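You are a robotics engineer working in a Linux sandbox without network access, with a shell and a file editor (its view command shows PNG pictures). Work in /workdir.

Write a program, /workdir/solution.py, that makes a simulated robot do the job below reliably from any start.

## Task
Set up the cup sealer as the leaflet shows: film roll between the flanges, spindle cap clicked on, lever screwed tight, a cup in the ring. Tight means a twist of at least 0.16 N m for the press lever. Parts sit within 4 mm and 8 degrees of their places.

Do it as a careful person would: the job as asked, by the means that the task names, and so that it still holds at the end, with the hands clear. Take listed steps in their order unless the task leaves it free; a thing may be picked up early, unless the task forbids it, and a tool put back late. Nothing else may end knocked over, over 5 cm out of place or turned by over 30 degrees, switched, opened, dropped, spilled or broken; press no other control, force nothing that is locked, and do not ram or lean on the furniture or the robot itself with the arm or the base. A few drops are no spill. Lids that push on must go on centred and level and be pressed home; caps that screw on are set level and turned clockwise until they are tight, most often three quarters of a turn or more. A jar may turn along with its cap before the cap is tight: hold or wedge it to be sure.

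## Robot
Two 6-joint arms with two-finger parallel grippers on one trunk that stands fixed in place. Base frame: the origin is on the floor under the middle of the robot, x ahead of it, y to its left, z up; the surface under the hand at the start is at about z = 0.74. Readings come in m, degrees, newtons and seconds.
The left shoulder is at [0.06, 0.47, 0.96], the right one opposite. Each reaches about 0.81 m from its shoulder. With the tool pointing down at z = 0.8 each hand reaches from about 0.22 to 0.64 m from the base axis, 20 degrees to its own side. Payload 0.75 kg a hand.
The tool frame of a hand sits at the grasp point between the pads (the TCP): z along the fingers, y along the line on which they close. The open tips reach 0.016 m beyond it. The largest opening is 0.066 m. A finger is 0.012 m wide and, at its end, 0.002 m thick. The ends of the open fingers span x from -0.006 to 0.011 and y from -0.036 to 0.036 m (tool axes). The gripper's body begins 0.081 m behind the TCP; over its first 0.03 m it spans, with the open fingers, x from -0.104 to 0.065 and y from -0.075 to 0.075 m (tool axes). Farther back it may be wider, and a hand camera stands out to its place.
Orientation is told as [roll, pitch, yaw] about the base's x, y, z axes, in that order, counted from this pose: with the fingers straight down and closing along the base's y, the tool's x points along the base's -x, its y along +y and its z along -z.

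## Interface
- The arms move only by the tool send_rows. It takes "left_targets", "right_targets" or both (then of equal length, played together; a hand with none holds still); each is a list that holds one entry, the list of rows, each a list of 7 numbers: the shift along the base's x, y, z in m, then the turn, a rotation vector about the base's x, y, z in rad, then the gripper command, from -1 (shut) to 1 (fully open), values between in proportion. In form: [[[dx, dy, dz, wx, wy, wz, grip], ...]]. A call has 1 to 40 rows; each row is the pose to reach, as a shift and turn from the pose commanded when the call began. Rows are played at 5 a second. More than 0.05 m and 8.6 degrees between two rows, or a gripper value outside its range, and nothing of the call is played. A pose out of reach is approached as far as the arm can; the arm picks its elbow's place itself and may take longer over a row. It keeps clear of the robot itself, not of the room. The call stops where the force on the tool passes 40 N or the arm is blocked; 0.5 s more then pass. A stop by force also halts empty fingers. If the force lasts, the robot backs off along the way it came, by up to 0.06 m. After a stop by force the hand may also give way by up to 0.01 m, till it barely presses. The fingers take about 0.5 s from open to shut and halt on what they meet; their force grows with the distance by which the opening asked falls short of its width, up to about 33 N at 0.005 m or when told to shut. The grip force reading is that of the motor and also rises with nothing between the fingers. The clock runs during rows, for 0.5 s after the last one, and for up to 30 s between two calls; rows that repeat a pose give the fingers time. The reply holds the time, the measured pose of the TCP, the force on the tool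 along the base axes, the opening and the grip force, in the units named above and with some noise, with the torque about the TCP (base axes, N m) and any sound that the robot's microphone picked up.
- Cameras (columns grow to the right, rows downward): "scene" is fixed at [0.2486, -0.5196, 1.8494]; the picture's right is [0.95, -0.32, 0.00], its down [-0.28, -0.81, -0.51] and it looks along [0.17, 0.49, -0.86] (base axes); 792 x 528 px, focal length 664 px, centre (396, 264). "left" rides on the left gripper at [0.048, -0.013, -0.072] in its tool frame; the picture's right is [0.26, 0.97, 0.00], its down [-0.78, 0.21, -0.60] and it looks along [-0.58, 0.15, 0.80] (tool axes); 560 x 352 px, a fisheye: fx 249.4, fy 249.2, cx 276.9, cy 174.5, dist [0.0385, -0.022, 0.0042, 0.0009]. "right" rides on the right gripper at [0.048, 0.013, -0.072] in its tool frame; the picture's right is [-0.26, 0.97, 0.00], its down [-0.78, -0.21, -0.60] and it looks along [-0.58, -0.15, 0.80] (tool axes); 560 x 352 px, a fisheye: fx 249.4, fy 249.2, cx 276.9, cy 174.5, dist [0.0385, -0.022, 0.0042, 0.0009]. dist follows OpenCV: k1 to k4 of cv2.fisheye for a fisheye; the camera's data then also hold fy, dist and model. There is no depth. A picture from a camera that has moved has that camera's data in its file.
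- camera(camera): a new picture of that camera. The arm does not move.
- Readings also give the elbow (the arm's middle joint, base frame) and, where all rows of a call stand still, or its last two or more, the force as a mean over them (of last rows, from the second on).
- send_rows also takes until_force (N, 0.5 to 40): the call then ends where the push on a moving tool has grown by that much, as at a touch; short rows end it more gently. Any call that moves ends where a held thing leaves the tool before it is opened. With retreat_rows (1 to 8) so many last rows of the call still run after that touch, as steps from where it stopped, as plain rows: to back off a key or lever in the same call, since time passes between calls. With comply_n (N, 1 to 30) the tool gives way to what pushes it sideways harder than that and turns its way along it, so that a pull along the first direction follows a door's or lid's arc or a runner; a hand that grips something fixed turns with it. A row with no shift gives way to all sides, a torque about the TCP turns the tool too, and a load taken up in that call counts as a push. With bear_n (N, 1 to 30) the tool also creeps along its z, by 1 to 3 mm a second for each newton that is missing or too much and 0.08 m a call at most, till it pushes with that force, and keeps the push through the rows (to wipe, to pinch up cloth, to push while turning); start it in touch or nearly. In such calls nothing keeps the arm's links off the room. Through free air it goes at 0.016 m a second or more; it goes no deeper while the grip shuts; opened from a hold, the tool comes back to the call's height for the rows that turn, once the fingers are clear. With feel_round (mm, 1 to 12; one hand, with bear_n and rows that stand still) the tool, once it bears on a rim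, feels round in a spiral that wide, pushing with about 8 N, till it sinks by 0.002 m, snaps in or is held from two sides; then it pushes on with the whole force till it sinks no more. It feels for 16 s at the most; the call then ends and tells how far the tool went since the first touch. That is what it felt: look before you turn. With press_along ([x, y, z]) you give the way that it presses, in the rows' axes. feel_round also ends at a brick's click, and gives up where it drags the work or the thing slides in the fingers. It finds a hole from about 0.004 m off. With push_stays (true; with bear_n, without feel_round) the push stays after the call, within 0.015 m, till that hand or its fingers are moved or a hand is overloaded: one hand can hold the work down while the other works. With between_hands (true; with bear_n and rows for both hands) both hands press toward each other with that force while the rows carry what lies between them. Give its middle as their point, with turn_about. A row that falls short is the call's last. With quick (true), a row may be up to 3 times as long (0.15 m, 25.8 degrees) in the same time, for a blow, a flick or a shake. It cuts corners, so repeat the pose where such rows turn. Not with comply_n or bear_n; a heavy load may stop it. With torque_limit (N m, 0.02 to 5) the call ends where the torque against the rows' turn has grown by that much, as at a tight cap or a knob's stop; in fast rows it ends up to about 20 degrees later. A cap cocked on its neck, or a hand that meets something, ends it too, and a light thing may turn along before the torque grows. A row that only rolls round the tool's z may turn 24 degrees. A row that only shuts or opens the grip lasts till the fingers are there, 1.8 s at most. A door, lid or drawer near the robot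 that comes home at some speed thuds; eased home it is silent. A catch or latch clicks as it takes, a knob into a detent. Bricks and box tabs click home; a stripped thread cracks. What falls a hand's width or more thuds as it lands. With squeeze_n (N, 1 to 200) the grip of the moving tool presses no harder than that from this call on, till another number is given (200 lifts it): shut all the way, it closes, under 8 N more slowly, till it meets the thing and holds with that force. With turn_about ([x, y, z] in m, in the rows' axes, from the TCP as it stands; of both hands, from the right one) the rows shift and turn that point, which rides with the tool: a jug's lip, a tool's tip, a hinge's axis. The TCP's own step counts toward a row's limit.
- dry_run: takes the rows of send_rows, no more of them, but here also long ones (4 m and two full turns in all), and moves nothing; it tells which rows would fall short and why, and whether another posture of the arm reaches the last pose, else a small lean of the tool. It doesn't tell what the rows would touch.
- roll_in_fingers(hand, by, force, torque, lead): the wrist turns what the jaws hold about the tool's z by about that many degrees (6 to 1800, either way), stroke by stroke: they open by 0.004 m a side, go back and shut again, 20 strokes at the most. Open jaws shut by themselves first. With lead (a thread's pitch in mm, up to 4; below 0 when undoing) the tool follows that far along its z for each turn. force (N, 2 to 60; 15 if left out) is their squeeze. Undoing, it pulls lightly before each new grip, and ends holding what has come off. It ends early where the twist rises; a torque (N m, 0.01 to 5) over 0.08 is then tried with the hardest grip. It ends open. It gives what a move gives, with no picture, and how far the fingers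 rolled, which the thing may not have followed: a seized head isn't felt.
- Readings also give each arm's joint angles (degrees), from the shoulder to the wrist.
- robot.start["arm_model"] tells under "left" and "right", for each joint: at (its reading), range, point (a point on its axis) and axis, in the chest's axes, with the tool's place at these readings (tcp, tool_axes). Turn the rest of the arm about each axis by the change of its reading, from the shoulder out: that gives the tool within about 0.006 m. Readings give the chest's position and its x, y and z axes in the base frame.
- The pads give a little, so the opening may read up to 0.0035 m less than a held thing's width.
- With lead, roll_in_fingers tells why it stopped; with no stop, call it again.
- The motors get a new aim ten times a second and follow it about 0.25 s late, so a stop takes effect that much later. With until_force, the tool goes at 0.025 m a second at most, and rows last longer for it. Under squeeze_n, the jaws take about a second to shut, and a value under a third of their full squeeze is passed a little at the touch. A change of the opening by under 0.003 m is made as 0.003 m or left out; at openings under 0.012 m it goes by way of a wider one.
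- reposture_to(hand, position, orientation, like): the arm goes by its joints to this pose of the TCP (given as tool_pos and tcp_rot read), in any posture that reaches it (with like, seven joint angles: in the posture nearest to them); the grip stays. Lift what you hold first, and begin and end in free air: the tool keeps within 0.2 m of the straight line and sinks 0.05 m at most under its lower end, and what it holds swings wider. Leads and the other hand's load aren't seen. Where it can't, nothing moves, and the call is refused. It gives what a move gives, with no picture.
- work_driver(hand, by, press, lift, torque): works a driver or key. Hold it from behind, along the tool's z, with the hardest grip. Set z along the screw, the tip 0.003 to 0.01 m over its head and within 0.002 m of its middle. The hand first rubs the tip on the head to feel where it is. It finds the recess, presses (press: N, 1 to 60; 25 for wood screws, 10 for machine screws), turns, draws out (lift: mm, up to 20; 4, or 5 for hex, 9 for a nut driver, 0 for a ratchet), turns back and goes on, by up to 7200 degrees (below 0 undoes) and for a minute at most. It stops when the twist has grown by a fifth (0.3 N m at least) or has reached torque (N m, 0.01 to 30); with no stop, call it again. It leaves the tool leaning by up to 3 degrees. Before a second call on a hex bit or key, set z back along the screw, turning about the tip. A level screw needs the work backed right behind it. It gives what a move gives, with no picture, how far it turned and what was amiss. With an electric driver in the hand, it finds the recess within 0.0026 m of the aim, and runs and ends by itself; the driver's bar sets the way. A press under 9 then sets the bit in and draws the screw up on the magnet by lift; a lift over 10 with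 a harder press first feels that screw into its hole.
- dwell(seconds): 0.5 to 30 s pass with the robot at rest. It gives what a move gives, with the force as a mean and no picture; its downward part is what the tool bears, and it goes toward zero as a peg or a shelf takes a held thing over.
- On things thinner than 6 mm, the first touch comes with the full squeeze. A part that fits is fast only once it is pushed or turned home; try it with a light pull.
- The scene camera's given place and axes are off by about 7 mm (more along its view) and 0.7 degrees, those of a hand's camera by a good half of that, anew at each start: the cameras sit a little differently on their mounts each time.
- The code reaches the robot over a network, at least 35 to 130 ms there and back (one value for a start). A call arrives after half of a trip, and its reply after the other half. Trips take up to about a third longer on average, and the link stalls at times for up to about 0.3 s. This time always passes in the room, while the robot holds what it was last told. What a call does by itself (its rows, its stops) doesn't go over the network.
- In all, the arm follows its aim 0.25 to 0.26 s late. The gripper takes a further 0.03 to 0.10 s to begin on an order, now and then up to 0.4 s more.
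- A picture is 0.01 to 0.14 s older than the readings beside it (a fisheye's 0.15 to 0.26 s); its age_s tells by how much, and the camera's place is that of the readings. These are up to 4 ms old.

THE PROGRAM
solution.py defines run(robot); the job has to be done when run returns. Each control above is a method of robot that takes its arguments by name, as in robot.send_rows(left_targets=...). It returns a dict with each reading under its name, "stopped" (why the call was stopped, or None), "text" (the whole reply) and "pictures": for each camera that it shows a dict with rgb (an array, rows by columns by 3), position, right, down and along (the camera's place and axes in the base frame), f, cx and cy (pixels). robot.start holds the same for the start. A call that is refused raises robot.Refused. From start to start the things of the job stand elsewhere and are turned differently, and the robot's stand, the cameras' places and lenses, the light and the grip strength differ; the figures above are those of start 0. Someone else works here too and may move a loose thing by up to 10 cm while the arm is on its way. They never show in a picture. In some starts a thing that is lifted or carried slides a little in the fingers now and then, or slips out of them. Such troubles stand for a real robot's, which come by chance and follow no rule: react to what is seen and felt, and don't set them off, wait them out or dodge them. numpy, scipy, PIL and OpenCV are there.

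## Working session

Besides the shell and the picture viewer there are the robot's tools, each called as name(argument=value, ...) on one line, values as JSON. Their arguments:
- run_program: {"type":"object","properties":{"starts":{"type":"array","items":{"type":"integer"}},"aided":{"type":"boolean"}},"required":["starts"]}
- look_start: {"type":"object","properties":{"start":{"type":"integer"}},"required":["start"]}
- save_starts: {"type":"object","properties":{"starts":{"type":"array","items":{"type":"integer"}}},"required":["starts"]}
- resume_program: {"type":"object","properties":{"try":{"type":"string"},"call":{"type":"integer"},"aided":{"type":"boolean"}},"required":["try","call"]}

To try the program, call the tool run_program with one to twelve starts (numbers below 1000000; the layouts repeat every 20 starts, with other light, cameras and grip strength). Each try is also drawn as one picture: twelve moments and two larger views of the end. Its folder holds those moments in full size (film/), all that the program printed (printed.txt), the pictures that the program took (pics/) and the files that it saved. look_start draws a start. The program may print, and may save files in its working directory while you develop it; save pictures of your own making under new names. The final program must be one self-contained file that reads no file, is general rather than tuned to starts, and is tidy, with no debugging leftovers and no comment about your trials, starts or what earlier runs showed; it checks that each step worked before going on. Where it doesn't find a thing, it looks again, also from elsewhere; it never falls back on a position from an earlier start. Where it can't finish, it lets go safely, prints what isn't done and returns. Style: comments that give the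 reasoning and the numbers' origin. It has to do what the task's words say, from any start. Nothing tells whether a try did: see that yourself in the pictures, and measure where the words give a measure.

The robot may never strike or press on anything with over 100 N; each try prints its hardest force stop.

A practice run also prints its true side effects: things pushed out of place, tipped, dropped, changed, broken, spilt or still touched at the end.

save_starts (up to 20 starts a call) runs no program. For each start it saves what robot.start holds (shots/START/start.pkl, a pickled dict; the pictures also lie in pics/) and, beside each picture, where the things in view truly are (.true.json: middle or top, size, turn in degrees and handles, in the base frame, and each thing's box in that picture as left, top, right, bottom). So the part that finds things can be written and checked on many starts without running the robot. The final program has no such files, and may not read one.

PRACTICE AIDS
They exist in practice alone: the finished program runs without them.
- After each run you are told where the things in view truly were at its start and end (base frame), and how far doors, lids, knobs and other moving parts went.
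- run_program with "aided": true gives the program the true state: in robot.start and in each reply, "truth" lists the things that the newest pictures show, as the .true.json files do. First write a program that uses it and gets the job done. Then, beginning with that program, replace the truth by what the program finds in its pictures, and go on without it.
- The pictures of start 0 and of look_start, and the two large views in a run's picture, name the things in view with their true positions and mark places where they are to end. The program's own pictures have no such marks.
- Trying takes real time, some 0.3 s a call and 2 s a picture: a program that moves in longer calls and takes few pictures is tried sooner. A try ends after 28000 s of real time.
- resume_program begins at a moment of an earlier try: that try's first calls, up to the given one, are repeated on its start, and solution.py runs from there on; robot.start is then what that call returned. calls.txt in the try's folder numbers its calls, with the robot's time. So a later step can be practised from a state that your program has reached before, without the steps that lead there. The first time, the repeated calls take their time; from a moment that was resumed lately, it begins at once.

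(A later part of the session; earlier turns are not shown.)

```bash
cd /workdir && ls && ls src && wc -l src/*.py
```

```text
__pycache__
ba0.py
build.sh
data.py
dev.py
finger_fit.py
kin.py
modelfit.py
mont.py
partfit.py
pics
runs
sealer_fit.py
sealer_fit2.py
shots
solution.py
src
start0
t.py
tmp
a_geom.py
b_shape.py
base0.py
c_view.py
d_arm.py
e_models.py
exp1.py
exp2.py
exp3.py
exp4.py
exp5.py
exp6.py
exp7.py
f_room.py
g_calibration.py
h_hand.py
head.py
i_scene.py
j_parts.py
k_kit.py
  103 src/a_geom.py
  161 src/b_shape.py
   86 src/base0.py
  277 src/c_view.py
   83 src/d_arm.py
  128 src/e_models.py
   23 src/exp1.py
   62 src/exp2.py
   33 src/exp3.py
   31 src/exp4.py
   62 src/exp5.py
   42 src/exp6.py
   46 src/exp7.py
   77 src/f_room.py
   76 src/g_calibration.py
  210 src/h_hand.py
    9 src/head.py
   40 src/i_scene.py
  173 src/j_parts.py
   19 src/k_kit.py
 1741 total
```

```bash
cd /workdir && cat src/head.py src/a_geom.py src/b_shape.py src/d_arm.py
```

```text
import copy
import functools
import math

import cv2
import numpy as np
from scipy.spatial import cKDTree
from scipy.spatial.transform import Rotation

# ---------------------------------------------------------------- geometry

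EX, EY, EZ = np.eye(3)
DOWN = np.diag([-1.0, 1.0, -1.0])  # tool axes at roll = pitch = yaw = 0
MM = 0.001
DEG = math.pi / 180


def unit(v):
    v = np.asarray(v, float)
    return v / max(np.linalg.norm(v), 1e-12)


def norm(v):
    return float(np.linalg.norm(v))


def wrap(angle):
    return (angle + math.pi) % (2 * math.pi) - math.pi


def rot(vector):
    return cv2.Rodrigues(np.asarray(vector, float))[0]


def rot_vector(R):
    return Rotation.from_matrix(R).as_rotvec()


def rot_x(a):
    c, s = math.cos(a), math.sin(a)
    return np.array([[1, 0, 0], [0, c, -s], [0, s, c]])


def rot_y(a):
    c, s = math.cos(a), math.sin(a)
    return np.array([[c, 0, s], [0, 1, 0], [-s, 0, c]])


def rot_z(a):
    c, s = math.cos(a), math.sin(a)
    return np.array([[c, -s, 0], [s, c, 0], [0, 0, 1]])


def pose(R=None, p=(0, 0, 0)):
    T = np.eye(4)
    if R is not None:
        T[:3, :3] = R
    T[:3, 3] = p
    return T


def shift(p):
    return pose(None, p)


def twist(d):
    """The small motion with rotation vector d[:3] and shift d[3:]."""
    return pose(rot(d[:3]), d[3:6])


def untwist(T):
    return np.r_[rot_vector(T[:3, :3]), T[:3, 3]]


def inv(T):
    return pose(T[:3, :3].T, -T[:3, :3].T @ T[:3, 3])


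def apply(T, points):
    return np.asarray(points, float) @ T[:3, :3].T + T[:3, 3]


def frame(z, y, p=(0, 0, 0)):
    """The pose at p with this z axis and a y axis as near to y as can be."""
    z = unit(z)
    y = unit(y - z * np.dot(z, y))
    return pose(np.c_[np.cross(y, z), y, z], p)


def turned(T, vector, centre):
    """T turned by a rotation vector about a point."""
    R = rot(vector)
    return pose(R, centre - R @ centre) @ T


def swing(a, b):
    """The shortest rotation vector that takes direction a to direction b."""
    c = np.cross(a, b)
    return unit(c) * math.atan2(norm(c), np.dot(a, b))


def between(A, B, share):
    w = rot_vector(B[:3, :3] @ A[:3, :3].T)
    return pose(rot(w * share) @ A[:3, :3], A[:3, 3] + (B[:3, 3] - A[:3, 3]) * share)


def apart(A, B):
    """Distance and angle between two poses."""
    cos = (np.sum(A[:3, :3] * B[:3, :3]) - 1) / 2
    return norm(A[:3, 3] - B[:3, 3]), math.acos(min(1.0, max(-1.0, cos)))


# ---------------------------------------------------------------- edge models

class Shape:
    """A rigid thing as its edges and as the solids that hide them. Built in mm, kept in m."""

    def __init__(self, spacing=3.0, clear=False):
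        self.spacing, self.clear = spacing, clear  # a clear thing hides nothing
        self.tags = []
        self.points, self.tangents = np.zeros((0, 3)), np.zeros((0, 3))
        self.lengths, self.owners = np.zeros(0), np.zeros(0, int)
        self.cones, self.solids = [], []

    def _tag(self, tag):
        if tag not in self.tags:
            self.tags.append(tag)
        return self.tags.index(tag)

    def _count(self, length):
        return max(2, int(round(length / self.spacing)))

    def _add(self, points, tangents, length, tag):
        n = len(points)
        self.points = np.r_[self.points, points * MM]
        self.tangents = np.r_[self.tangents, tangents]
        self.lengths = np.r_[self.lengths, np.full(n, length * MM / n)]
        self.owners = np.r_[self.owners, np.full(n, self._tag(tag))]

    def line(self, *corners, tag=""):
        for a, b in zip(np.array(corners[:-1], float), np.array(corners[1:], float)):
            n = self._count(norm(b - a))
            along = (np.arange(n)[:, None] + 0.5) / n
            self._add(a + (b - a) * along, np.tile(unit(b - a), (n, 1)), norm(b - a), tag)
        return self

    def circle(self, centre, radius, axis=2, tag=""):
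        n = max(8, self._count(2 * math.pi * radius))
        a = np.arange(n)[:, None] * 2 * math.pi / n
        u, v = np.eye(3)[(axis + 1) % 3], np.eye(3)[(axis + 2) % 3]
        self._add(np.array(centre) + radius * (np.cos(a) * u + np.sin(a) * v),
                  np.cos(a) * v - np.sin(a) * u, 2 * math.pi * radius, tag)
        return self

    def box(self, xs, ys, zs, tag="", edges=True, bore=None):
        """A box; bore = (x, y, radius) is a hole through it along z."""
        if edges:
            for z in zs:
                self.line(*[(xs[i], ys[j], z) for i, j in ((0, 0), (0, 1), (1, 1), (1, 0), (0, 0))], tag=tag)
            for x in xs:
                for y in ys:
                    self.line((x, y, zs[0]), (x, y, zs[1]), tag=tag)
        ends = np.sort(np.array([xs, ys, zs], float), axis=1) * MM
        self.solids.append((ends[:, 0], ends[:, 1], 2, None, None if bore is None else np.array(bore) * MM))
        return self

    def tube(self, ends, radius, bore=0.0, at=(0, 0), axis=2, tag="", rims=(0, 1), solid=True):
        """A cylinder, or with two radii a cone, along an axis; at gives the other two coordinates."""
        radii = np.broadcast_to(np.array(radius, float), 2)
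        centres = np.array([np.insert(np.array(at, float), axis, e) for e in ends])
        for i in rims:
            self.circle(centres[i], radii[i], axis, tag)
            if bore:
                self.circle(centres[i], bore, axis, tag)
        self.cones.append((centres * MM, radii * MM, self._count(abs(ends[1] - ends[0])), self._tag(tag)))
        return self.ring(ends, radii.min(), bore, at, axis) if solid else self

    def ring(self, ends, radius, bore=0.0, at=(0, 0), axis=2):
        """A round solid without edges."""
        low, high = (np.insert(np.add(at, side * radius), axis, end) * MM for side, end in zip((-1.0, 1.0), sorted(ends)))
        self.solids.append((low, high, axis, np.r_[at, radius] * MM, np.r_[at, bore] * MM if bore else None))
        return self

    def edges(self, eye):
        """Edge points, tangents, lengths and tags, with the outlines of round parts as seen from eye."""
        parts = [(self.points, self.tangents, self.lengths, self.owners)]
        for centres, radii, n, tag in self.cones:
            length = norm(centres[1] - centres[0])
            axis = (centres[1] - centres[0]) / length
            height = (eye - centres[0]) @ axis
            out = eye - centres[0] - height * axis
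            cos = (radii[0] + (radii[1] - radii[0]) * height / length) / max(norm(out), 1e-9)
            if abs(cos) < 0.97:
                out = unit(out)
                along = (np.arange(n)[:, None] + 0.5) / n
                for side in (-1, 1):
                    radial = cos * out + side * math.sqrt(1 - cos * cos) * np.cross(axis, out)
                    a, b = centres + radii[:, None] * radial
                    parts.append((a + (b - a) * along, np.tile(unit(b - a), (n, 1)),
                                  np.full(n, length / n), np.full(n, tag)))
        return [np.concatenate(c) for c in zip(*parts)]

    def hides(self, eye, points, margin=-0.4 * MM):
        """Which points have a solid between them and the eye. The solids grow by margin."""
        d = points - eye
        d[np.abs(d) < 1e-9] = 1e-9
        hidden = np.zeros(len(points), bool)
        if self.clear or not self.solids:
            return hidden
        near = np.flatnonzero(np.less(*_through_box(eye, d, *self.bounds, margin)))
        for low, high, axis, outer, bore in self.solids if len(near) else []:
            enter, leave = _through_box(eye, d[near], low, high, margin)
            crossed = (enter < leave) & ~hidden[near]
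            if not crossed.any():
                continue
            k, enter, leave = near[crossed], enter[crossed], leave[crossed]
            plane = [i for i in range(3) if i != axis]
            if outer is not None:
                a, b = _through_circle(eye[plane] - outer[:2], d[k][:, plane], outer[2] + margin)
                enter, leave = np.maximum(enter, a), np.minimum(leave, b)
            hit = enter < leave
            if bore is not None:
                a, b = _through_circle(eye[plane] - bore[:2], d[k][:, plane], bore[2] - margin)
                hit &= (enter < a) | (leave > b)
            hidden[k] = hit
        return hidden

    def distance(self, points):
        """The distance of points from the solids; below zero inside them."""
        nearest = np.full(len(points), 9.0)
        for low, high, axis, outer, bore in self.solids:
            out = np.maximum(low - points, points - high)
            plane = [i for i in range(3) if i != axis]
            if outer is not None:
                out[:, plane[0]] = np.linalg.norm(points[:, plane] - outer[:2], axis=1) - outer[2]
                out[:, plane[1]] = -9.0
            if bore is not None:
                out[:, plane[0]] = np.maximum(out[:, plane[0]],
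                                              bore[2] - np.linalg.norm(points[:, plane] - bore[:2], axis=1))
            nearest = np.minimum(nearest, np.linalg.norm(np.maximum(out, 0), axis=1) + np.minimum(out.max(1), 0))
        return nearest

    def bounds(self):
        return np.min([s[0] for s in self.solids], axis=0), np.max([s[1] for s in self.solids], axis=0)

    def balls(self):
        """Balls (x, y, z, radius) that stand for the shape while it is carried."""
        balls = [np.c_[self.points, np.zeros(len(self.points))][::max(1, len(self.points) // 40)]]
        for centres, radii, _, _ in self.cones:
            count = int(norm(centres[1] - centres[0]) / max(radii.min(), 15 * MM))
            if count > 1:
                balls.append(np.linspace(*np.c_[centres, radii], count + 2)[1:-1])
        return np.concatenate(balls)


def _through_box(origin, d, low, high, margin):
    """Where the segments from origin to origin + d enter and leave a box."""
    a, b = ((low - margin - origin) / d).T, ((high + margin - origin) / d).T
    first, last = np.minimum(a, b), np.maximum(a, b)
    return (np.maximum(np.maximum(first[0], first[1]), np.maximum(first[2], 0)),
            np.minimum(np.minimum(last[0], last[1]), np.minimum(last[2], 1)))


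def _through_circle(origin, d, radius):
    """Where rays enter and leave a circle about zero; an empty span for those that miss it."""
    a, b = (d * d).sum(1), d @ origin
    disc = b * b - a * (origin @ origin - radius * radius)
    root = np.sqrt(np.maximum(disc, 0))
    return np.where(disc > 0, (-b - root) / a, 9.0), np.where(disc > 0, (-b + root) / a, -9.0)


# ---------------------------------------------------------------- arm kinematics

# Link lengths and joint ranges as robot.start["arm_model"] gives them.
SHOULDER = {"left": np.array([0.06, 0.47, 0.96]), "right": np.array([0.06, -0.47, 0.96])}
SENSE = {"left": -1.0, "right": 1.0}  # the left arm's three rolling joints count the other way
UPPER_ARM, FOREARM, HAND = np.array([0.0595, 0.0, 0.3]), 0.3, 0.1998
RANGES = np.array([[-175, 175], [-104, 70], [2, 178], [-175, 175], [-105, 126], [-175, 175]]) * DEG
# The hand cameras on their nominal mounts, in the tool frame.
MOUNT = {side: frame((-0.577, -0.152 * s, 0.8024), np.array([-0.7756, -0.2052 * s, -0.597]),
                     (0.0483, 0.0127 * s, -0.0724)) for side, s in SENSE.items()}


def chain(side, q):
    """The tool pose, and a point on and the direction of each joint's axis."""
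    s = SENSE[side]
    R1 = rot_z(s * q[0])
    elbow = SHOULDER[side] + R1 @ rot_y(q[1]) @ UPPER_ARM
    R3 = R1 @ rot_y(q[1] + q[2])
    wrist = elbow + FOREARM * R3[:, 2]
    R4 = R3 @ rot_z(s * q[3])
    R6 = R4 @ rot_y(q[4]) @ rot_z(s * q[5])
    return (pose(R6, wrist + HAND * R6[:, 2]),
            np.array([SHOULDER[side], SHOULDER[side], elbow, wrist, wrist, wrist]),
            np.array([s * EZ, R1[:, 1], R1[:, 1], s * R3[:, 2], R4[:, 1], s * R6[:, 2]]))


def forward(side, q):
    return chain(side, q)[0]


def inverse(side, T):
    """The joint angles for a tool pose, elbow up and wrist bent forward; None if it is out of reach."""
    s = SENSE[side]
    w = T[:3, 3] - HAND * T[:3, 2] - SHOULDER[side]
    upper, lean = norm(UPPER_ARM), math.atan2(UPPER_ARM[0], UPPER_ARM[2])
    cos = (w @ w - upper ** 2 - FOREARM ** 2) / (2 * upper * FOREARM)
    if abs(cos) > 1:
        return None
    bend, waist = math.acos(cos), math.atan2(w[1], w[0])
    shoulder = (math.atan2(math.hypot(w[0], w[1]), w[2]) - lean
                - math.atan2(FOREARM * math.sin(bend), upper + FOREARM * cos))
    M = (rot_z(waist) @ rot_y(shoulder + bend + lean)).T @ T[:3, :3]
    return np.array([s * waist, shoulder, bend + lean, s * math.atan2(M[1, 2], M[0, 2]),
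                     math.acos(min(1.0, max(-1.0, M[2, 2]))), s * math.atan2(M[2, 1], -M[2, 0])])


def forward_many(side, Q):
    """Tool poses and elbows for many postures."""
    s = SENSE[side]
    upper = Rotation.from_euler("ZY", np.c_[s * Q[:, 0], Q[:, 1]])
    fore = upper * Rotation.from_euler("Y", Q[:, 2:3])
    T = np.tile(np.eye(4), (len(Q), 1, 1))
    T[:, :3, :3] = (fore * Rotation.from_euler("ZYZ", Q[:, 3:] * (s, 1, s))).as_matrix()
    elbows = SHOULDER[side] + upper.apply(UPPER_ARM)
    T[:, :3, 3] = elbows + fore.apply((0, 0, FOREARM)) + HAND * T[:, :3, 2]
    return T, elbows


def jacobian(side, q, point):
    """The tool's turn and the shift of a point that rides on it, for each joint's turn."""
    _, points, axes = chain(side, q)
    return np.c_[axes, np.cross(axes, point - points)].T


def moments(side, q):
    """Gravity's moment about each joint in N m. Upper arm, forearm and hand of such an arm weigh about 0.8 kg each."""
    T, points, axes = chain(side, q)
    centres = np.array([0.3 * points[1] + 0.7 * points[2], 0.4 * points[2] + 0.6 * points[3], apply(T, (-0.02, 0, -0.1))])
    borne = np.array([centres[k:].sum(0) - len(centres[k:]) * p for k, p in zip((0, 0, 1, 2, 2, 2), points)])
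    return (np.cross(borne, (0, 0, -0.8 * 9.81)) * axes).sum(1)


# The postures in use: inside the ranges by more than the readings err, the elbow never quite straight and
# the wrist never straight, as there the robot's choice of joints for a pose can't be foreseen.
LOWEST = np.array([-100, -95, 24, -165, 16, -168]) * DEG
HIGHEST = np.array([100, 66, 168, 165, 120, 168]) * DEG


def slack(Q):
    """How far postures are inside those bounds."""
    return np.minimum(Q - LOWEST, HIGHEST - Q).min(-1)
```

```bash
cd /workdir && cat src/c_view.py src/e_models.py
```

```text
# ---------------------------------------------------------------- pictures and edge fitting

class View:
    """One picture with its lens and its pose in the base frame."""

    def __init__(self, picture):
        self.rgb = np.asarray(picture["rgb"])[:, :, :3]
        self.height, self.width = self.rgb.shape[:2]
        self.focal = np.array([picture["f"], picture.get("fy", picture["f"])], float)
        self.centre = np.array([picture["cx"], picture["cy"]], float)
        self.dist = np.array(picture["dist"], float) if picture.get("model") == "fisheye" else None
        self.given = frame(picture["along"], np.array(picture["down"], float), picture["position"])
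        self.pose = self.given
        self.doubt = np.zeros((6, 6))  # the pose errs by twist(doubt @ z), z being a unit normal
        self.blockers = {}  # name: (shape, pose) of the things that may be in the way
        self.usable = np.zeros((self.height, self.width), bool)
        self.usable[3:-3, 3:-3] = True
        if self.dist is not None:
            rows, columns = np.indices(self.usable.shape)
            # The fisheye's image circle ends about 280 px from its centre.
            self.usable &= np.hypot(columns - self.centre[0], rows - self.centre[1]) < 272
        self.wood = None  # the table's tone in this camera
        self._gradients = self._maps = self._hues = self.masks = None

    def project(self, points):
        if self.dist is None:
            return self.centre + self.focal * points[..., :2] / np.maximum(points[..., 2:], 1e-3)
        r = np.maximum(np.hypot(points[..., 0], points[..., 1]), 1e-9)
        return self.centre + self.focal * points[..., :2] * (self._bend(np.arctan2(r, points[..., 2])) / r)[..., None]

    def _bend(self, angle):
        k, a = self.dist, angle * angle
        return angle * (1 + a * (k[0] + a * (k[1] + a * (k[2] + a * k[3]))))

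    def rays(self, pixels):
        d = (np.asarray(pixels, float) - self.centre) / self.focal
        r = np.maximum(np.linalg.norm(d, axis=-1, keepdims=True), 1e-9)
        if self.dist is None:
            angle = np.arctan(r)
        else:
            angle = r.copy()
            for _ in range(5):
                angle += r - self._bend(angle)
        return np.concatenate([d / r * np.sin(angle), np.cos(angle)], axis=-1)

    def lookup(self, image, pixels):
        """Nearest pixel values; outside the picture those of its border."""
        u = np.clip(np.rint(pixels[..., 0]), 0, self.width - 1).astype(int)
        v = np.clip(np.rint(pixels[..., 1]), 0, self.height - 1).astype(int)
        return image[v, u]

    def _differentiate(self, planes, light):
        self._gradients = cv2.Scharr(planes, cv2.CV_32F, 1, 0) / 32, cv2.Scharr(planes, cv2.CV_32F, 0, 1) / 32, light

    @property
    def gradients(self):
        """x and y gradients of brightness and two colour differences, and the local brightness."""
        if self._gradients is None:
            r, g, b = cv2.split(self.rgb.astype(np.float32))
            light = cv2.GaussianBlur(0.3 * r + 0.5 * g + 0.2 * b, (0, 0), 0.6)
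            colour = cv2.GaussianBlur(cv2.merge([r - g, 0.5 * (r + g) - b]), (0, 0), 0.9)
            self._differentiate(np.dstack([light, colour]), cv2.GaussianBlur(light, (0, 0), 1.5))
        return self._gradients

    def hues(self):
        """The same view with the edges of hue alone: the glint on a steel rod outshines its outline but has no hue."""
        if self._hues is None:
            self._hues = copy.copy(self)
            r, g, b = cv2.split(110 * np.log(cv2.GaussianBlur(self.rgb.astype(np.float32), (0, 0), 0.8) + 20))
            self._hues._differentiate(cv2.merge([r - g, b - g]), np.full(r.shape, 60, np.float32))
            self._hues._maps = None
        self._hues.pose, self._hues.doubt, self._hues.blockers = self.pose, self.doubt, self.blockers
        return self._hues

    def edge_maps(self, blur):
        """For each of 8 edge directions, how near every pixel is to such an edge (0 to 1)."""
        if self._maps is None:
            gx, gy, light = self.gradients
            self._maps = {0: []}
            for a in np.arange(8) * math.pi / 8:
                c, s = math.cos(a), math.sin(a)
                across = np.linalg.norm(c * gx + s * gy, axis=2)
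                along = np.linalg.norm(c * gy - s * gx, axis=2)
                self._maps[0].append(edge_strength(across - 1.5 * along, light).astype(np.float32) * self.usable)
        if blur not in self._maps:
            disc = cv2.getStructuringElement(cv2.MORPH_ELLIPSE, (2 * blur + 1, 2 * blur + 1))
            spread = [cv2.dilate(cv2.GaussianBlur(m, (0, 0), 0.8), disc) for m in self._maps[0]]
            # Less what is usual round about, or print and clutter would bear out any shape.
            self._maps[blur] = np.array([cv2.GaussianBlur(m, (0, 0), 0.6 * blur) - 0.8 * cv2.blur(m, (41, 41))
                                         for m in spread]) * self.usable
        return self._maps[blur]

    def sees(self, points, ignore=(), margin=1.5 * MM):
        """The pixels of points, and which of these are in sight."""
        local = apply(inv(self.pose), points)
        pixels = self.project(local)
        seen = (local[:, 2] > 0.01) & self.lookup(self.usable, pixels)
        for name, (shape, T) in self.blockers.items():
            if name not in ignore and seen.any():
                back = inv(T)
                seen[seen] = ~shape.hides(apply(back, self.pose[:3, 3]), apply(back, points[seen]), margin)
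        return pixels, seen


def edge_strength(gradient, light):
    """Gradients as 0 to 1: relative to the brightness, above the grain, and saturating so that glints don't rule."""
    g = np.maximum(gradient - 0.7, 0) / (light + 25)
    return g / (g + 0.025)


class Outline:
    """The edge points of a shape that a view should show."""

    def __init__(self, view, shape, T, ignore=()):
        self.view, self.shape, self.pose = view, shape, T
        M = inv(view.pose) @ T
        eye = inv(M)[:3, 3]
        points, tangents, lengths, owners = shape.edges(eye)
        pixels, seen = view.sees(apply(T, points), ignore)
        k = np.flatnonzero(seen)
        k = k[~shape.hides(eye, points[k])]
        step = view.project(apply(M, points[k] + tangents[k] * MM)) - pixels[k]
        scale = np.maximum(np.linalg.norm(step, axis=1), 1e-6)
        self.index, self.points, self.pixels, self.owners = k, points[k], pixels[k], owners[k]
        self.normals = np.c_[-step[:, 1], step[:, 0]] / scale[:, None]
        # Each point counts for the length of edge that it stands for, up to 4 px.
        self.weights = np.minimum(scale * lengths[k] / MM / 4, 1.0)

    def search(self, reach):
        """Find the candidate edges up to reach px to either side of each point."""
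        gx, gy, light = self.view.gradients
        offsets = np.arange(-reach - 1, reach + 2, dtype=np.float32)
        n = self.normals[:, None, :]
        t = np.stack([n[..., 1], -n[..., 0]], axis=-1)
        line = self.pixels[:, None, :] + offsets[None, :, None] * n

        def sample(image, at):
            return cv2.remap(image, at.astype(np.float32), None, cv2.INTER_LINEAR, borderMode=cv2.BORDER_REPLICATE)

        x, y = (sum(sample(g, line + d * t) for d in (-1.5, 0, 1.5)) / 3 for g in (gx, gy))
        across = np.linalg.norm(x * n[..., :1] + y * n[..., 1:], axis=2)
        along = np.linalg.norm(x * t[..., :1] + y * t[..., 1:], axis=2)
        before, here, after = across[:, :-2], across[:, 1:-1], across[:, 2:]
        peak = (here >= before) & (here > after) & self.view.lookup(self.view.usable, line[:, 1:-1])
        self.offsets = offsets[1:-1] + np.where(peak, 0.5 * (after - before) / np.maximum(2 * here - before - after, 1e-6), 0)
        self.strengths = peak * edge_strength(here - 1.2 * along[:, 1:-1], sample(light, line)[:, 1:-1])
        # Two model edges under 2.5 px apart melt into one in the picture, which then lies on neither.
        i, j = cKDTree(self.pixels).query_pairs(4.0, output_type="ndarray").T
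        gap = np.abs(((self.pixels[i] - self.pixels[j]) * self.normals[i]).sum(1))
        melt = (gap > 0.7) & (gap < 2.5) & (np.abs((self.normals[i] * self.normals[j]).sum(1)) > 0.95)
        self.trust = np.ones(len(self.pixels))
        self.trust[np.r_[i[melt], j[melt]]] = 0.25

    def moved(self, T):
        """How far each point moves across its edge when the shape goes to this pose."""
        return ((self.view.project(apply(inv(self.view.pose) @ T, self.points)) - self.pixels) * self.normals).sum(1)

    def scores(self, moves, blur, count=160):
        """How well the picture's edges bear out the shape after each of the moves, which must leave its aspect much the same."""
        if self.weights.sum() < 3:
            return np.zeros(len(moves))
        view, total = self.view, np.cumsum(self.weights)
        k = np.searchsorted(total, (np.arange(count) + 0.5) * total[-1] / count)
        bins = np.rint(np.arctan2(self.normals[k, 1], self.normals[k, 0]) * 8 / math.pi).astype(int) % 8
        points, maps, out = apply(self.pose, self.points[k]).astype(np.float32), view.edge_maps(blur), []
        for chunk in np.array_split((inv(view.pose) @ moves).astype(np.float32), len(moves) // 1000 + 1):
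            pixels = view.project(points @ chunk[:, :3, :3].transpose(0, 2, 1) + chunk[:, None, :3, 3])
            u = np.clip(np.rint(pixels[..., 0]), 0, view.width - 1).astype(int)
            v = np.clip(np.rint(pixels[..., 1]), 0, view.height - 1).astype(int)
            out.append(maps[bins, v, u].mean(1))
        return np.concatenate(out)

    def match(self, moved, sigma):
        """Each point's distance to the edge that probably is its own, and how sure that is."""
        gaps = self.offsets - moved[:, None]
        odds = self.strengths * np.exp(-0.5 * (gaps / sigma) ** 2)
        total = odds.sum(1)
        return (odds * gaps).sum(1) / (total + 1e-9), total / (total + 0.15)


class Fit:
    """Fits the pose place(x) of a shape to the edges in some views. x is scaled so that its prior is a unit normal.

    Each view's own pose may give way within its doubt."""

    def __init__(self, views, shape, place, x, reaches=(4, 3, 2, 2), ignore=()):
        size = len(x)
        x = np.r_[x, np.zeros(6 * len(views))]
        self.shape = shape

        def seen(k, x):
            view = views[k]
            return view.pose @ twist(view.doubt @ x[size + 6 * k:][:6]) @ inv(view.pose) @ place(x[:size])

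        for reach in reaches:
            found = []
            for k, view in enumerate(views):
                T = seen(k, x)
                outline = Outline(view, shape, T, ignore)
                if len(outline.points) >= 4:
                    outline.search(reach + 1)
                    chain = np.zeros((6, len(x)))
                    for i in [*range(size), *range(size + 6 * k, size + 6 * k + 6)]:
                        chain[:, i] = _small_twist(inv(T) @ seen(k, x + 1e-3 * np.eye(len(x))[i])) / 1e-3
                    slopes = np.array([outline.moved(T @ twist(1e-5 * e)) for e in np.eye(6)]).T / 1e-5
                    found.append((k, outline, slopes @ chain))
            for sigma in np.maximum(np.array([0.6, 0.5, 0.4]) * reach, 0.8):
                information, pull = np.eye(len(x)), -x
                for k, outline, J in found:
                    gap, sure = outline.match(outline.moved(seen(k, x)), sigma)
                    # Neighbouring points err alike, so one counts as 1.5 px although it's measured to 0.3 px.
                    w = outline.weights * outline.trust * sure / (1.5 ** 2 + 0.3 * sigma ** 2)
                    information = information + J.T @ (J * w[:, None])
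                    pull = pull + J.T @ (w * gap)
                x += np.linalg.solve(information, pull)
        self.x, self.pose, self.surprise = x[:size], place(x[:size]), float(x @ x)
        self.covariance = np.linalg.inv(information)[:size, :size]
        self.found = [(o, o.match(o.moved(seen(k, x)), 1.0)[1]) for k, o, _ in found]
        self.size = sum(o.weights.sum() for o, _ in self.found)
        self.support = sum((o.weights * sure).sum() for o, sure in self.found)
        self.share = self.support / max(self.size, 1e-9)

    def share_of(self, *tags):
        """The share of these edges that was found, and how much of them was in sight."""
        size = support = 0.0
        for o, sure in self.found:
            w = o.weights * np.isin(o.owners, [i for i, tag in enumerate(o.shape.tags) if tag in tags])
            size, support = size + w.sum(), support + (w * sure).sum()
        return support / max(size, 1e-9), size


def _small_twist(T):
    return np.array([T[2, 1], T[0, 2], T[1, 0], *T[:3, 3]])


def grid(*axes):
    return np.stack(np.meshgrid(*axes, indexing="ij"), axis=-1).reshape(-1, len(axes))


def twists(vectors):
    moves = np.tile(np.eye(4), (len(vectors), 1, 1))
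    moves[:, :3, :3] = Rotation.from_rotvec(vectors[:, :3]).as_matrix()
    moves[:, :3, 3] = vectors[:, 3:]
    return moves


def shifts(vectors):
    return twists(np.c_[np.zeros((len(vectors), 3)), vectors])


def track(views, shape, before, spread, after=np.eye(4), ignore=()):
    """Fit a shape that is expected at before @ twist(spread @ z) @ after, z being a unit normal.

    Where the doubt spans more than a few pixels, likely poses are first drawn by lot and scored."""

    def place(z):
        return before @ twist(spread @ z) @ after

    size = spread.shape[1]
    starts = np.zeros((1, size))
    outlines = [Outline(view, shape, before @ after, ignore) for view in views]
    weights = np.concatenate([o.weights for o in outlines])
    slopes = np.array([np.concatenate([o.moved(place(0.01 * e)) for o in outlines]) for e in np.eye(size)]) / 0.01
    squares, ways = np.linalg.eigh((slopes * weights) @ slopes.T / (weights.sum() + 1e-9))
    pixels = np.sqrt(np.maximum(squares, 1e-9))
    if pixels.max() > 2.5:
        lots = np.random.default_rng(0)
        Z = lots.normal(size=(3000, size)) * 1.4
        for blur in (4, 2, 1):
            moves = before @ twists(Z @ spread.T) @ inv(before)
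            scores = sum(o.weights.sum() * o.scores(moves, blur, 160 // len(views)) for o in outlines) / weights.sum()
            best = Z[np.argsort(0.002 * (Z * Z).sum(1) - scores)[:40]]
            Z = np.repeat(best, 30, axis=0) + (lots.normal(size=(1200, size)) * np.minimum(0.5, 0.5 * blur / pixels)) @ ways.T
        for z in best:
            if len(starts) < 4 and np.linalg.norm((starts[1:] - z) @ ways * pixels, axis=1).min(initial=9) > 2:
                starts = np.r_[starts, [z]]
    return max((Fit(views, shape, place, z, ignore=ignore) for z in starts), key=lambda f: f.share - 0.003 * f.surprise)
# ---------------------------------------------------------------- the things, measured in pictures (mm)

TABLE = 0.74

# The sealer's frame: origin on the table under the middle of its base, x to its back, y to its left.
SPINDLE_X, SPINDLE_Z, SPINDLE_TIP, SPINDLE_ROOT, SPINDLE_R = 129.8, 312.6, -107.4, 79.2, 11.7
HOLE_X, TRAY_TOP = -112.9, 135.0
BOSS_X, BOSS_TOP = 43.5, 265.1
LOW_FORK, TOP_FORK = (-40.0, 157.4), (-4.4, 265.0)  # x and z of the floor of the slot
RAIL_FRONT, RAIL_BACK = -159.6, -62.4


def sealer_shape():
    s = Shape(4.0).box((-174, 174), (-109.5, 109.5), (0, 12.5), "base")
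    front, back, inner, outer, top, face, brow = -29.6, 162.8, 79.2, 84.3, 241.7, -14.3, 189.0
    s.box((face, back), (-outer, outer), (brow, top), edges=False)
    s.box((66, back), (-outer, outer), (12.5, top), edges=False)
    s.line((face, -inner, brow), (face, inner, brow), (face, inner, top), (face, -inner, top), (face, -inner, brow),
           tag="body").line((back, -outer, top), (back, outer, top), tag="body")
    for side in (-1, 1):
        ys = (side * inner, side * outer)
        s.circle((-160, side * 97.4, 13.5), 3.8, tag="base").circle((160, side * 97.4, 13.5), 3.8, tag="base")
        s.box((front, back), ys, (12.5, top), edges=False)
        s.line(*[(x, ys[1], z) for x, z in ((front, 12.5), (back, 12.5), (back, top), (front, top), (front, 12.5))],
               tag="body")
        s.line(*[(x, ys[0], z) for x, z in ((66, 12.5), (front, 12.5), (front, top), (face, top))], tag="body")
        s.box((-104.2, front), ys, (119.9, TRAY_TOP), "guide")
        for (x, floor), foot in ((LOW_FORK, TRAY_TOP), (TOP_FORK, top)):
            s.box((x - 10.2, x + 10.2), ys, (foot, floor), "fork")
            for prong in (-1, 1):
                s.box((x + prong * 4.8, x + prong * 10.2), ys, (floor, floor + 15.2), "fork")
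        s.box((RAIL_FRONT, RAIL_BACK), (side * 52.2, side * 55.2), (12.5, 17.8), "rail")
    s.box((RAIL_BACK, RAIL_BACK + 3), (-55.2, 55.2), (12.5, 17.8), "rail")
    s.box((101.2, 159.1), (inner, outer), (top, 341.3), "plate")
    s.tube((SPINDLE_TIP, SPINDLE_ROOT), SPINDLE_R, at=(SPINDLE_X, SPINDLE_Z), axis=1, tag="spindle")
    s.tube((top, BOSS_TOP), 13.5, at=(BOSS_X, 0), tag="boss").circle((BOSS_X, 0, BOSS_TOP), 5.3, tag="socket")
    s.box((-178.4, -24.6), (-78.8, 78.8), (128, TRAY_TOP), "tray", bore=(HOLE_X, 0, 51))
    return s.circle((HOLE_X, 0, TRAY_TOP), 51, tag="hole").circle((HOLE_X, 0, 128), 51, tag="hole")


SEALER = sealer_shape()

# The parts. Round ones have their axis along z; upright ones have their origin in the middle of their foot.
FLANGE = Shape(2.0).tube((0, 4), 44.2, 13.2).tube((4, 20), 18.5, 13.2, rims=(1,)).circle((0, 0, 4), 18.5)
ROLL = Shape(2.5).tube((-65, 65), 28.8, 13)
CAP = Shape(1.5).tube((0, 26.4), 18.4).circle((0, 0, 26.4), 12.2, tag="mouth")
ROLLER = Shape(2.0).tube((-77, 77), 7.2).tube((-91, 91), 3.4)
WINDER = Shape(2.0).tube((-77, 77), 7.9).tube((-91, 91), 3.7).tube((-108.5, -90.5), 14.6)
RING = Shape(2.5).tube((8, 20), 56, 45, rims=(1,)).circle((0, 0, 8), 56).tube((0, 8), 49.5, 45, rims=(0,))
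LEVER = (Shape(2.0).tube((0, 12), 4.6, rims=(0,), tag="stud").tube((12, 126), 6.6, rims=(0,))
         .tube((126, 132), (10, 14.7), rims=(0,)).tube((132, 194), 14.7, rims=()).tube((194, 200), (14.7, 10), rims=(1,)))
BLOCK = Shape(2.5).box((-35, 35), (-35, 35), (0, 50), bore=(0, 0, 8)).circle((0, 0, 50), 8)


def cup_shape():
    s = Shape(2.5, clear=True).tube((0, 102), (28.3, 45), rims=(0,), solid=False).ring((0, 2), 28.3)
    for low in range(0, 102, 17):
        outer = 28.3 + (45 - 28.3) * (low + 17) / 102
        s.ring((low, low + 17), outer, outer - 3.5)
    return s.ring((102, 104.5), 48, 44).circle((0, 0, 104), 48).circle((0, 0, 104.5), 44)


def pan_shape():
    s = Shape(2.5).box((-46, 46), (-49.5, 49.5), (0, 1.5), edges=False).box((-52.5, -50), (-24.5, 24.5), (0.5, 31.7), "tab")
    for side in (-1, 1):
        s.box((side * 46, side * 44), (-49.5, 49.5), (0, 15), edges=False)
        s.box((-46, 46), (side * 49.5, side * 47.5), (0, 15), edges=False)
        for x, y, z in ((46, 49.2, 15), (43.4, 46.5, 1.8), (46, 49.2, 0)):  # rim, floor and foot, short of the round corners
            s.line((side * x, 4 - y, z), (side * x, y - 4, z)).line((4 - x, side * y, z), (x - 4, side * y, z))
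    return s


CUP, PAN = cup_shape(), pan_shape()


# The leaflet is an A3 sheet that leans back by 30 degrees; its frame's z runs up the sheet from the middle of its foot.
LEAFLET = Shape(8.0).box((0, 0.5), (-211, 211), (0, 298))
LEAFLET_LEAN = pose(rot_y(30 * DEG))

# The table and the robot's platform with the two arms' feet, in the base frame.
FURNITURE = (Shape().box((190, 1500), (-1500, 1500), (600, TABLE / MM), edges=False)
             .box((-250, 180), (-595, 595), (790, 838), edges=False))
for _y in (-470, 470):
    FURNITURE.tube((838, 865), 105, at=(60, _y), rims=()).tube((865, 1010), 65, at=(60, _y), rims=())


def hand_balls(side, opening):
    """Balls (x, y, z, radius) that enclose the hand. All but those of the fingers include 4 mm to spare."""
    finger = np.array([(1, 1, 13, 2.5), (6, 1, 13, 2.5), (-2, 3.5, 5, 3.5), (8, 3.5, 5, 3.5), (-5, 6, -5, 4.7),
                       (9.5, 6, -5, 4.7), (-7.5, 9.5, -17, 7), (10.5, 9.5, -17, 7), (-10, 13.5, -33, 11),
                       (12, 13.5, -33, 11), (-12, 14.5, -50, 13), (18, 14.5, -50, 13), (-12, 14.5, -68, 13),
                       (14, 14.5, -68, 13)]) + (0, opening * 500, 0, 0)
    rail = [(x, y, -90, 18) for x in (-10, 6) for y in range(-63, 64, 21)]
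    motor = [(0, -12, -117, 30), (0, 12, -117, 30), (0, 0, -150, 36), (0, 0, -200, 46)]
    cameras = [(-82, -6, -112, 29), (-82, 6, -112, 29), (-48, 0, -120, 29),
               (52, 13 * SENSE[side], -80, 18), (40, 13 * SENSE[side], -97, 18)]
    return np.r_[finger, finger * (1, -1, 1, 1), rail, motor, cameras] * MM


def finger_shape(opening):
    """The three straight edges by which each open finger stands out in its own hand's picture."""
    s = Shape(2.0)
    for side in (-1, 1):
        s.line(*[(x, side * (y + opening * 500), z) for x, y, z in
                 ((16.9, 20.0, -27.1), (8.5, 0.3, 16.0), (-1.3, -0.2, 14.7), (-22.5, 5.6, -45.1))])
    return s


# Two convex bodies that enclose a finger (x, distance from the pad, z): its point and its root.
FINGER_BODIES = (
    ((8.5, 0, 16), (-1.5, -0.3, 15), (8.5, 1.5, 16), (-1.5, 1.5, 15), (22, 3, -36), (19, 24, -35), (-25, 6, -52),
     (-25, 24, -52)),
    tuple((x, y, z) for x, z in ((19, -33), (28, -38), (30.5, -45), (28, -52), (25, -80), (-25, -80), (-25, -52))
          for y in (4.5, 24.5)))


def finger_mask(view, mount, opening):
    mask = np.zeros(view.usable.shape, np.uint8)
    share = np.linspace(0, 1, 7)[:, None, None, None]
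    for side in (-1, 1):
        for body in FINGER_BODIES:
            corners = (np.array(body) + (0, opening * 500, 0)) * (1, side, 1) * MM
            points = apply(inv(mount), (corners[:, None] * share + corners[None] * (1 - share)).reshape(-1, 3))
            pixels = view.project(points[points[:, 2] > 0])
            cv2.fillConvexPoly(mask, cv2.convexHull(np.rint(pixels).astype(np.int32)), 1)
    return cv2.dilate(mask, np.ones((7, 7), np.uint8)) > 0
```

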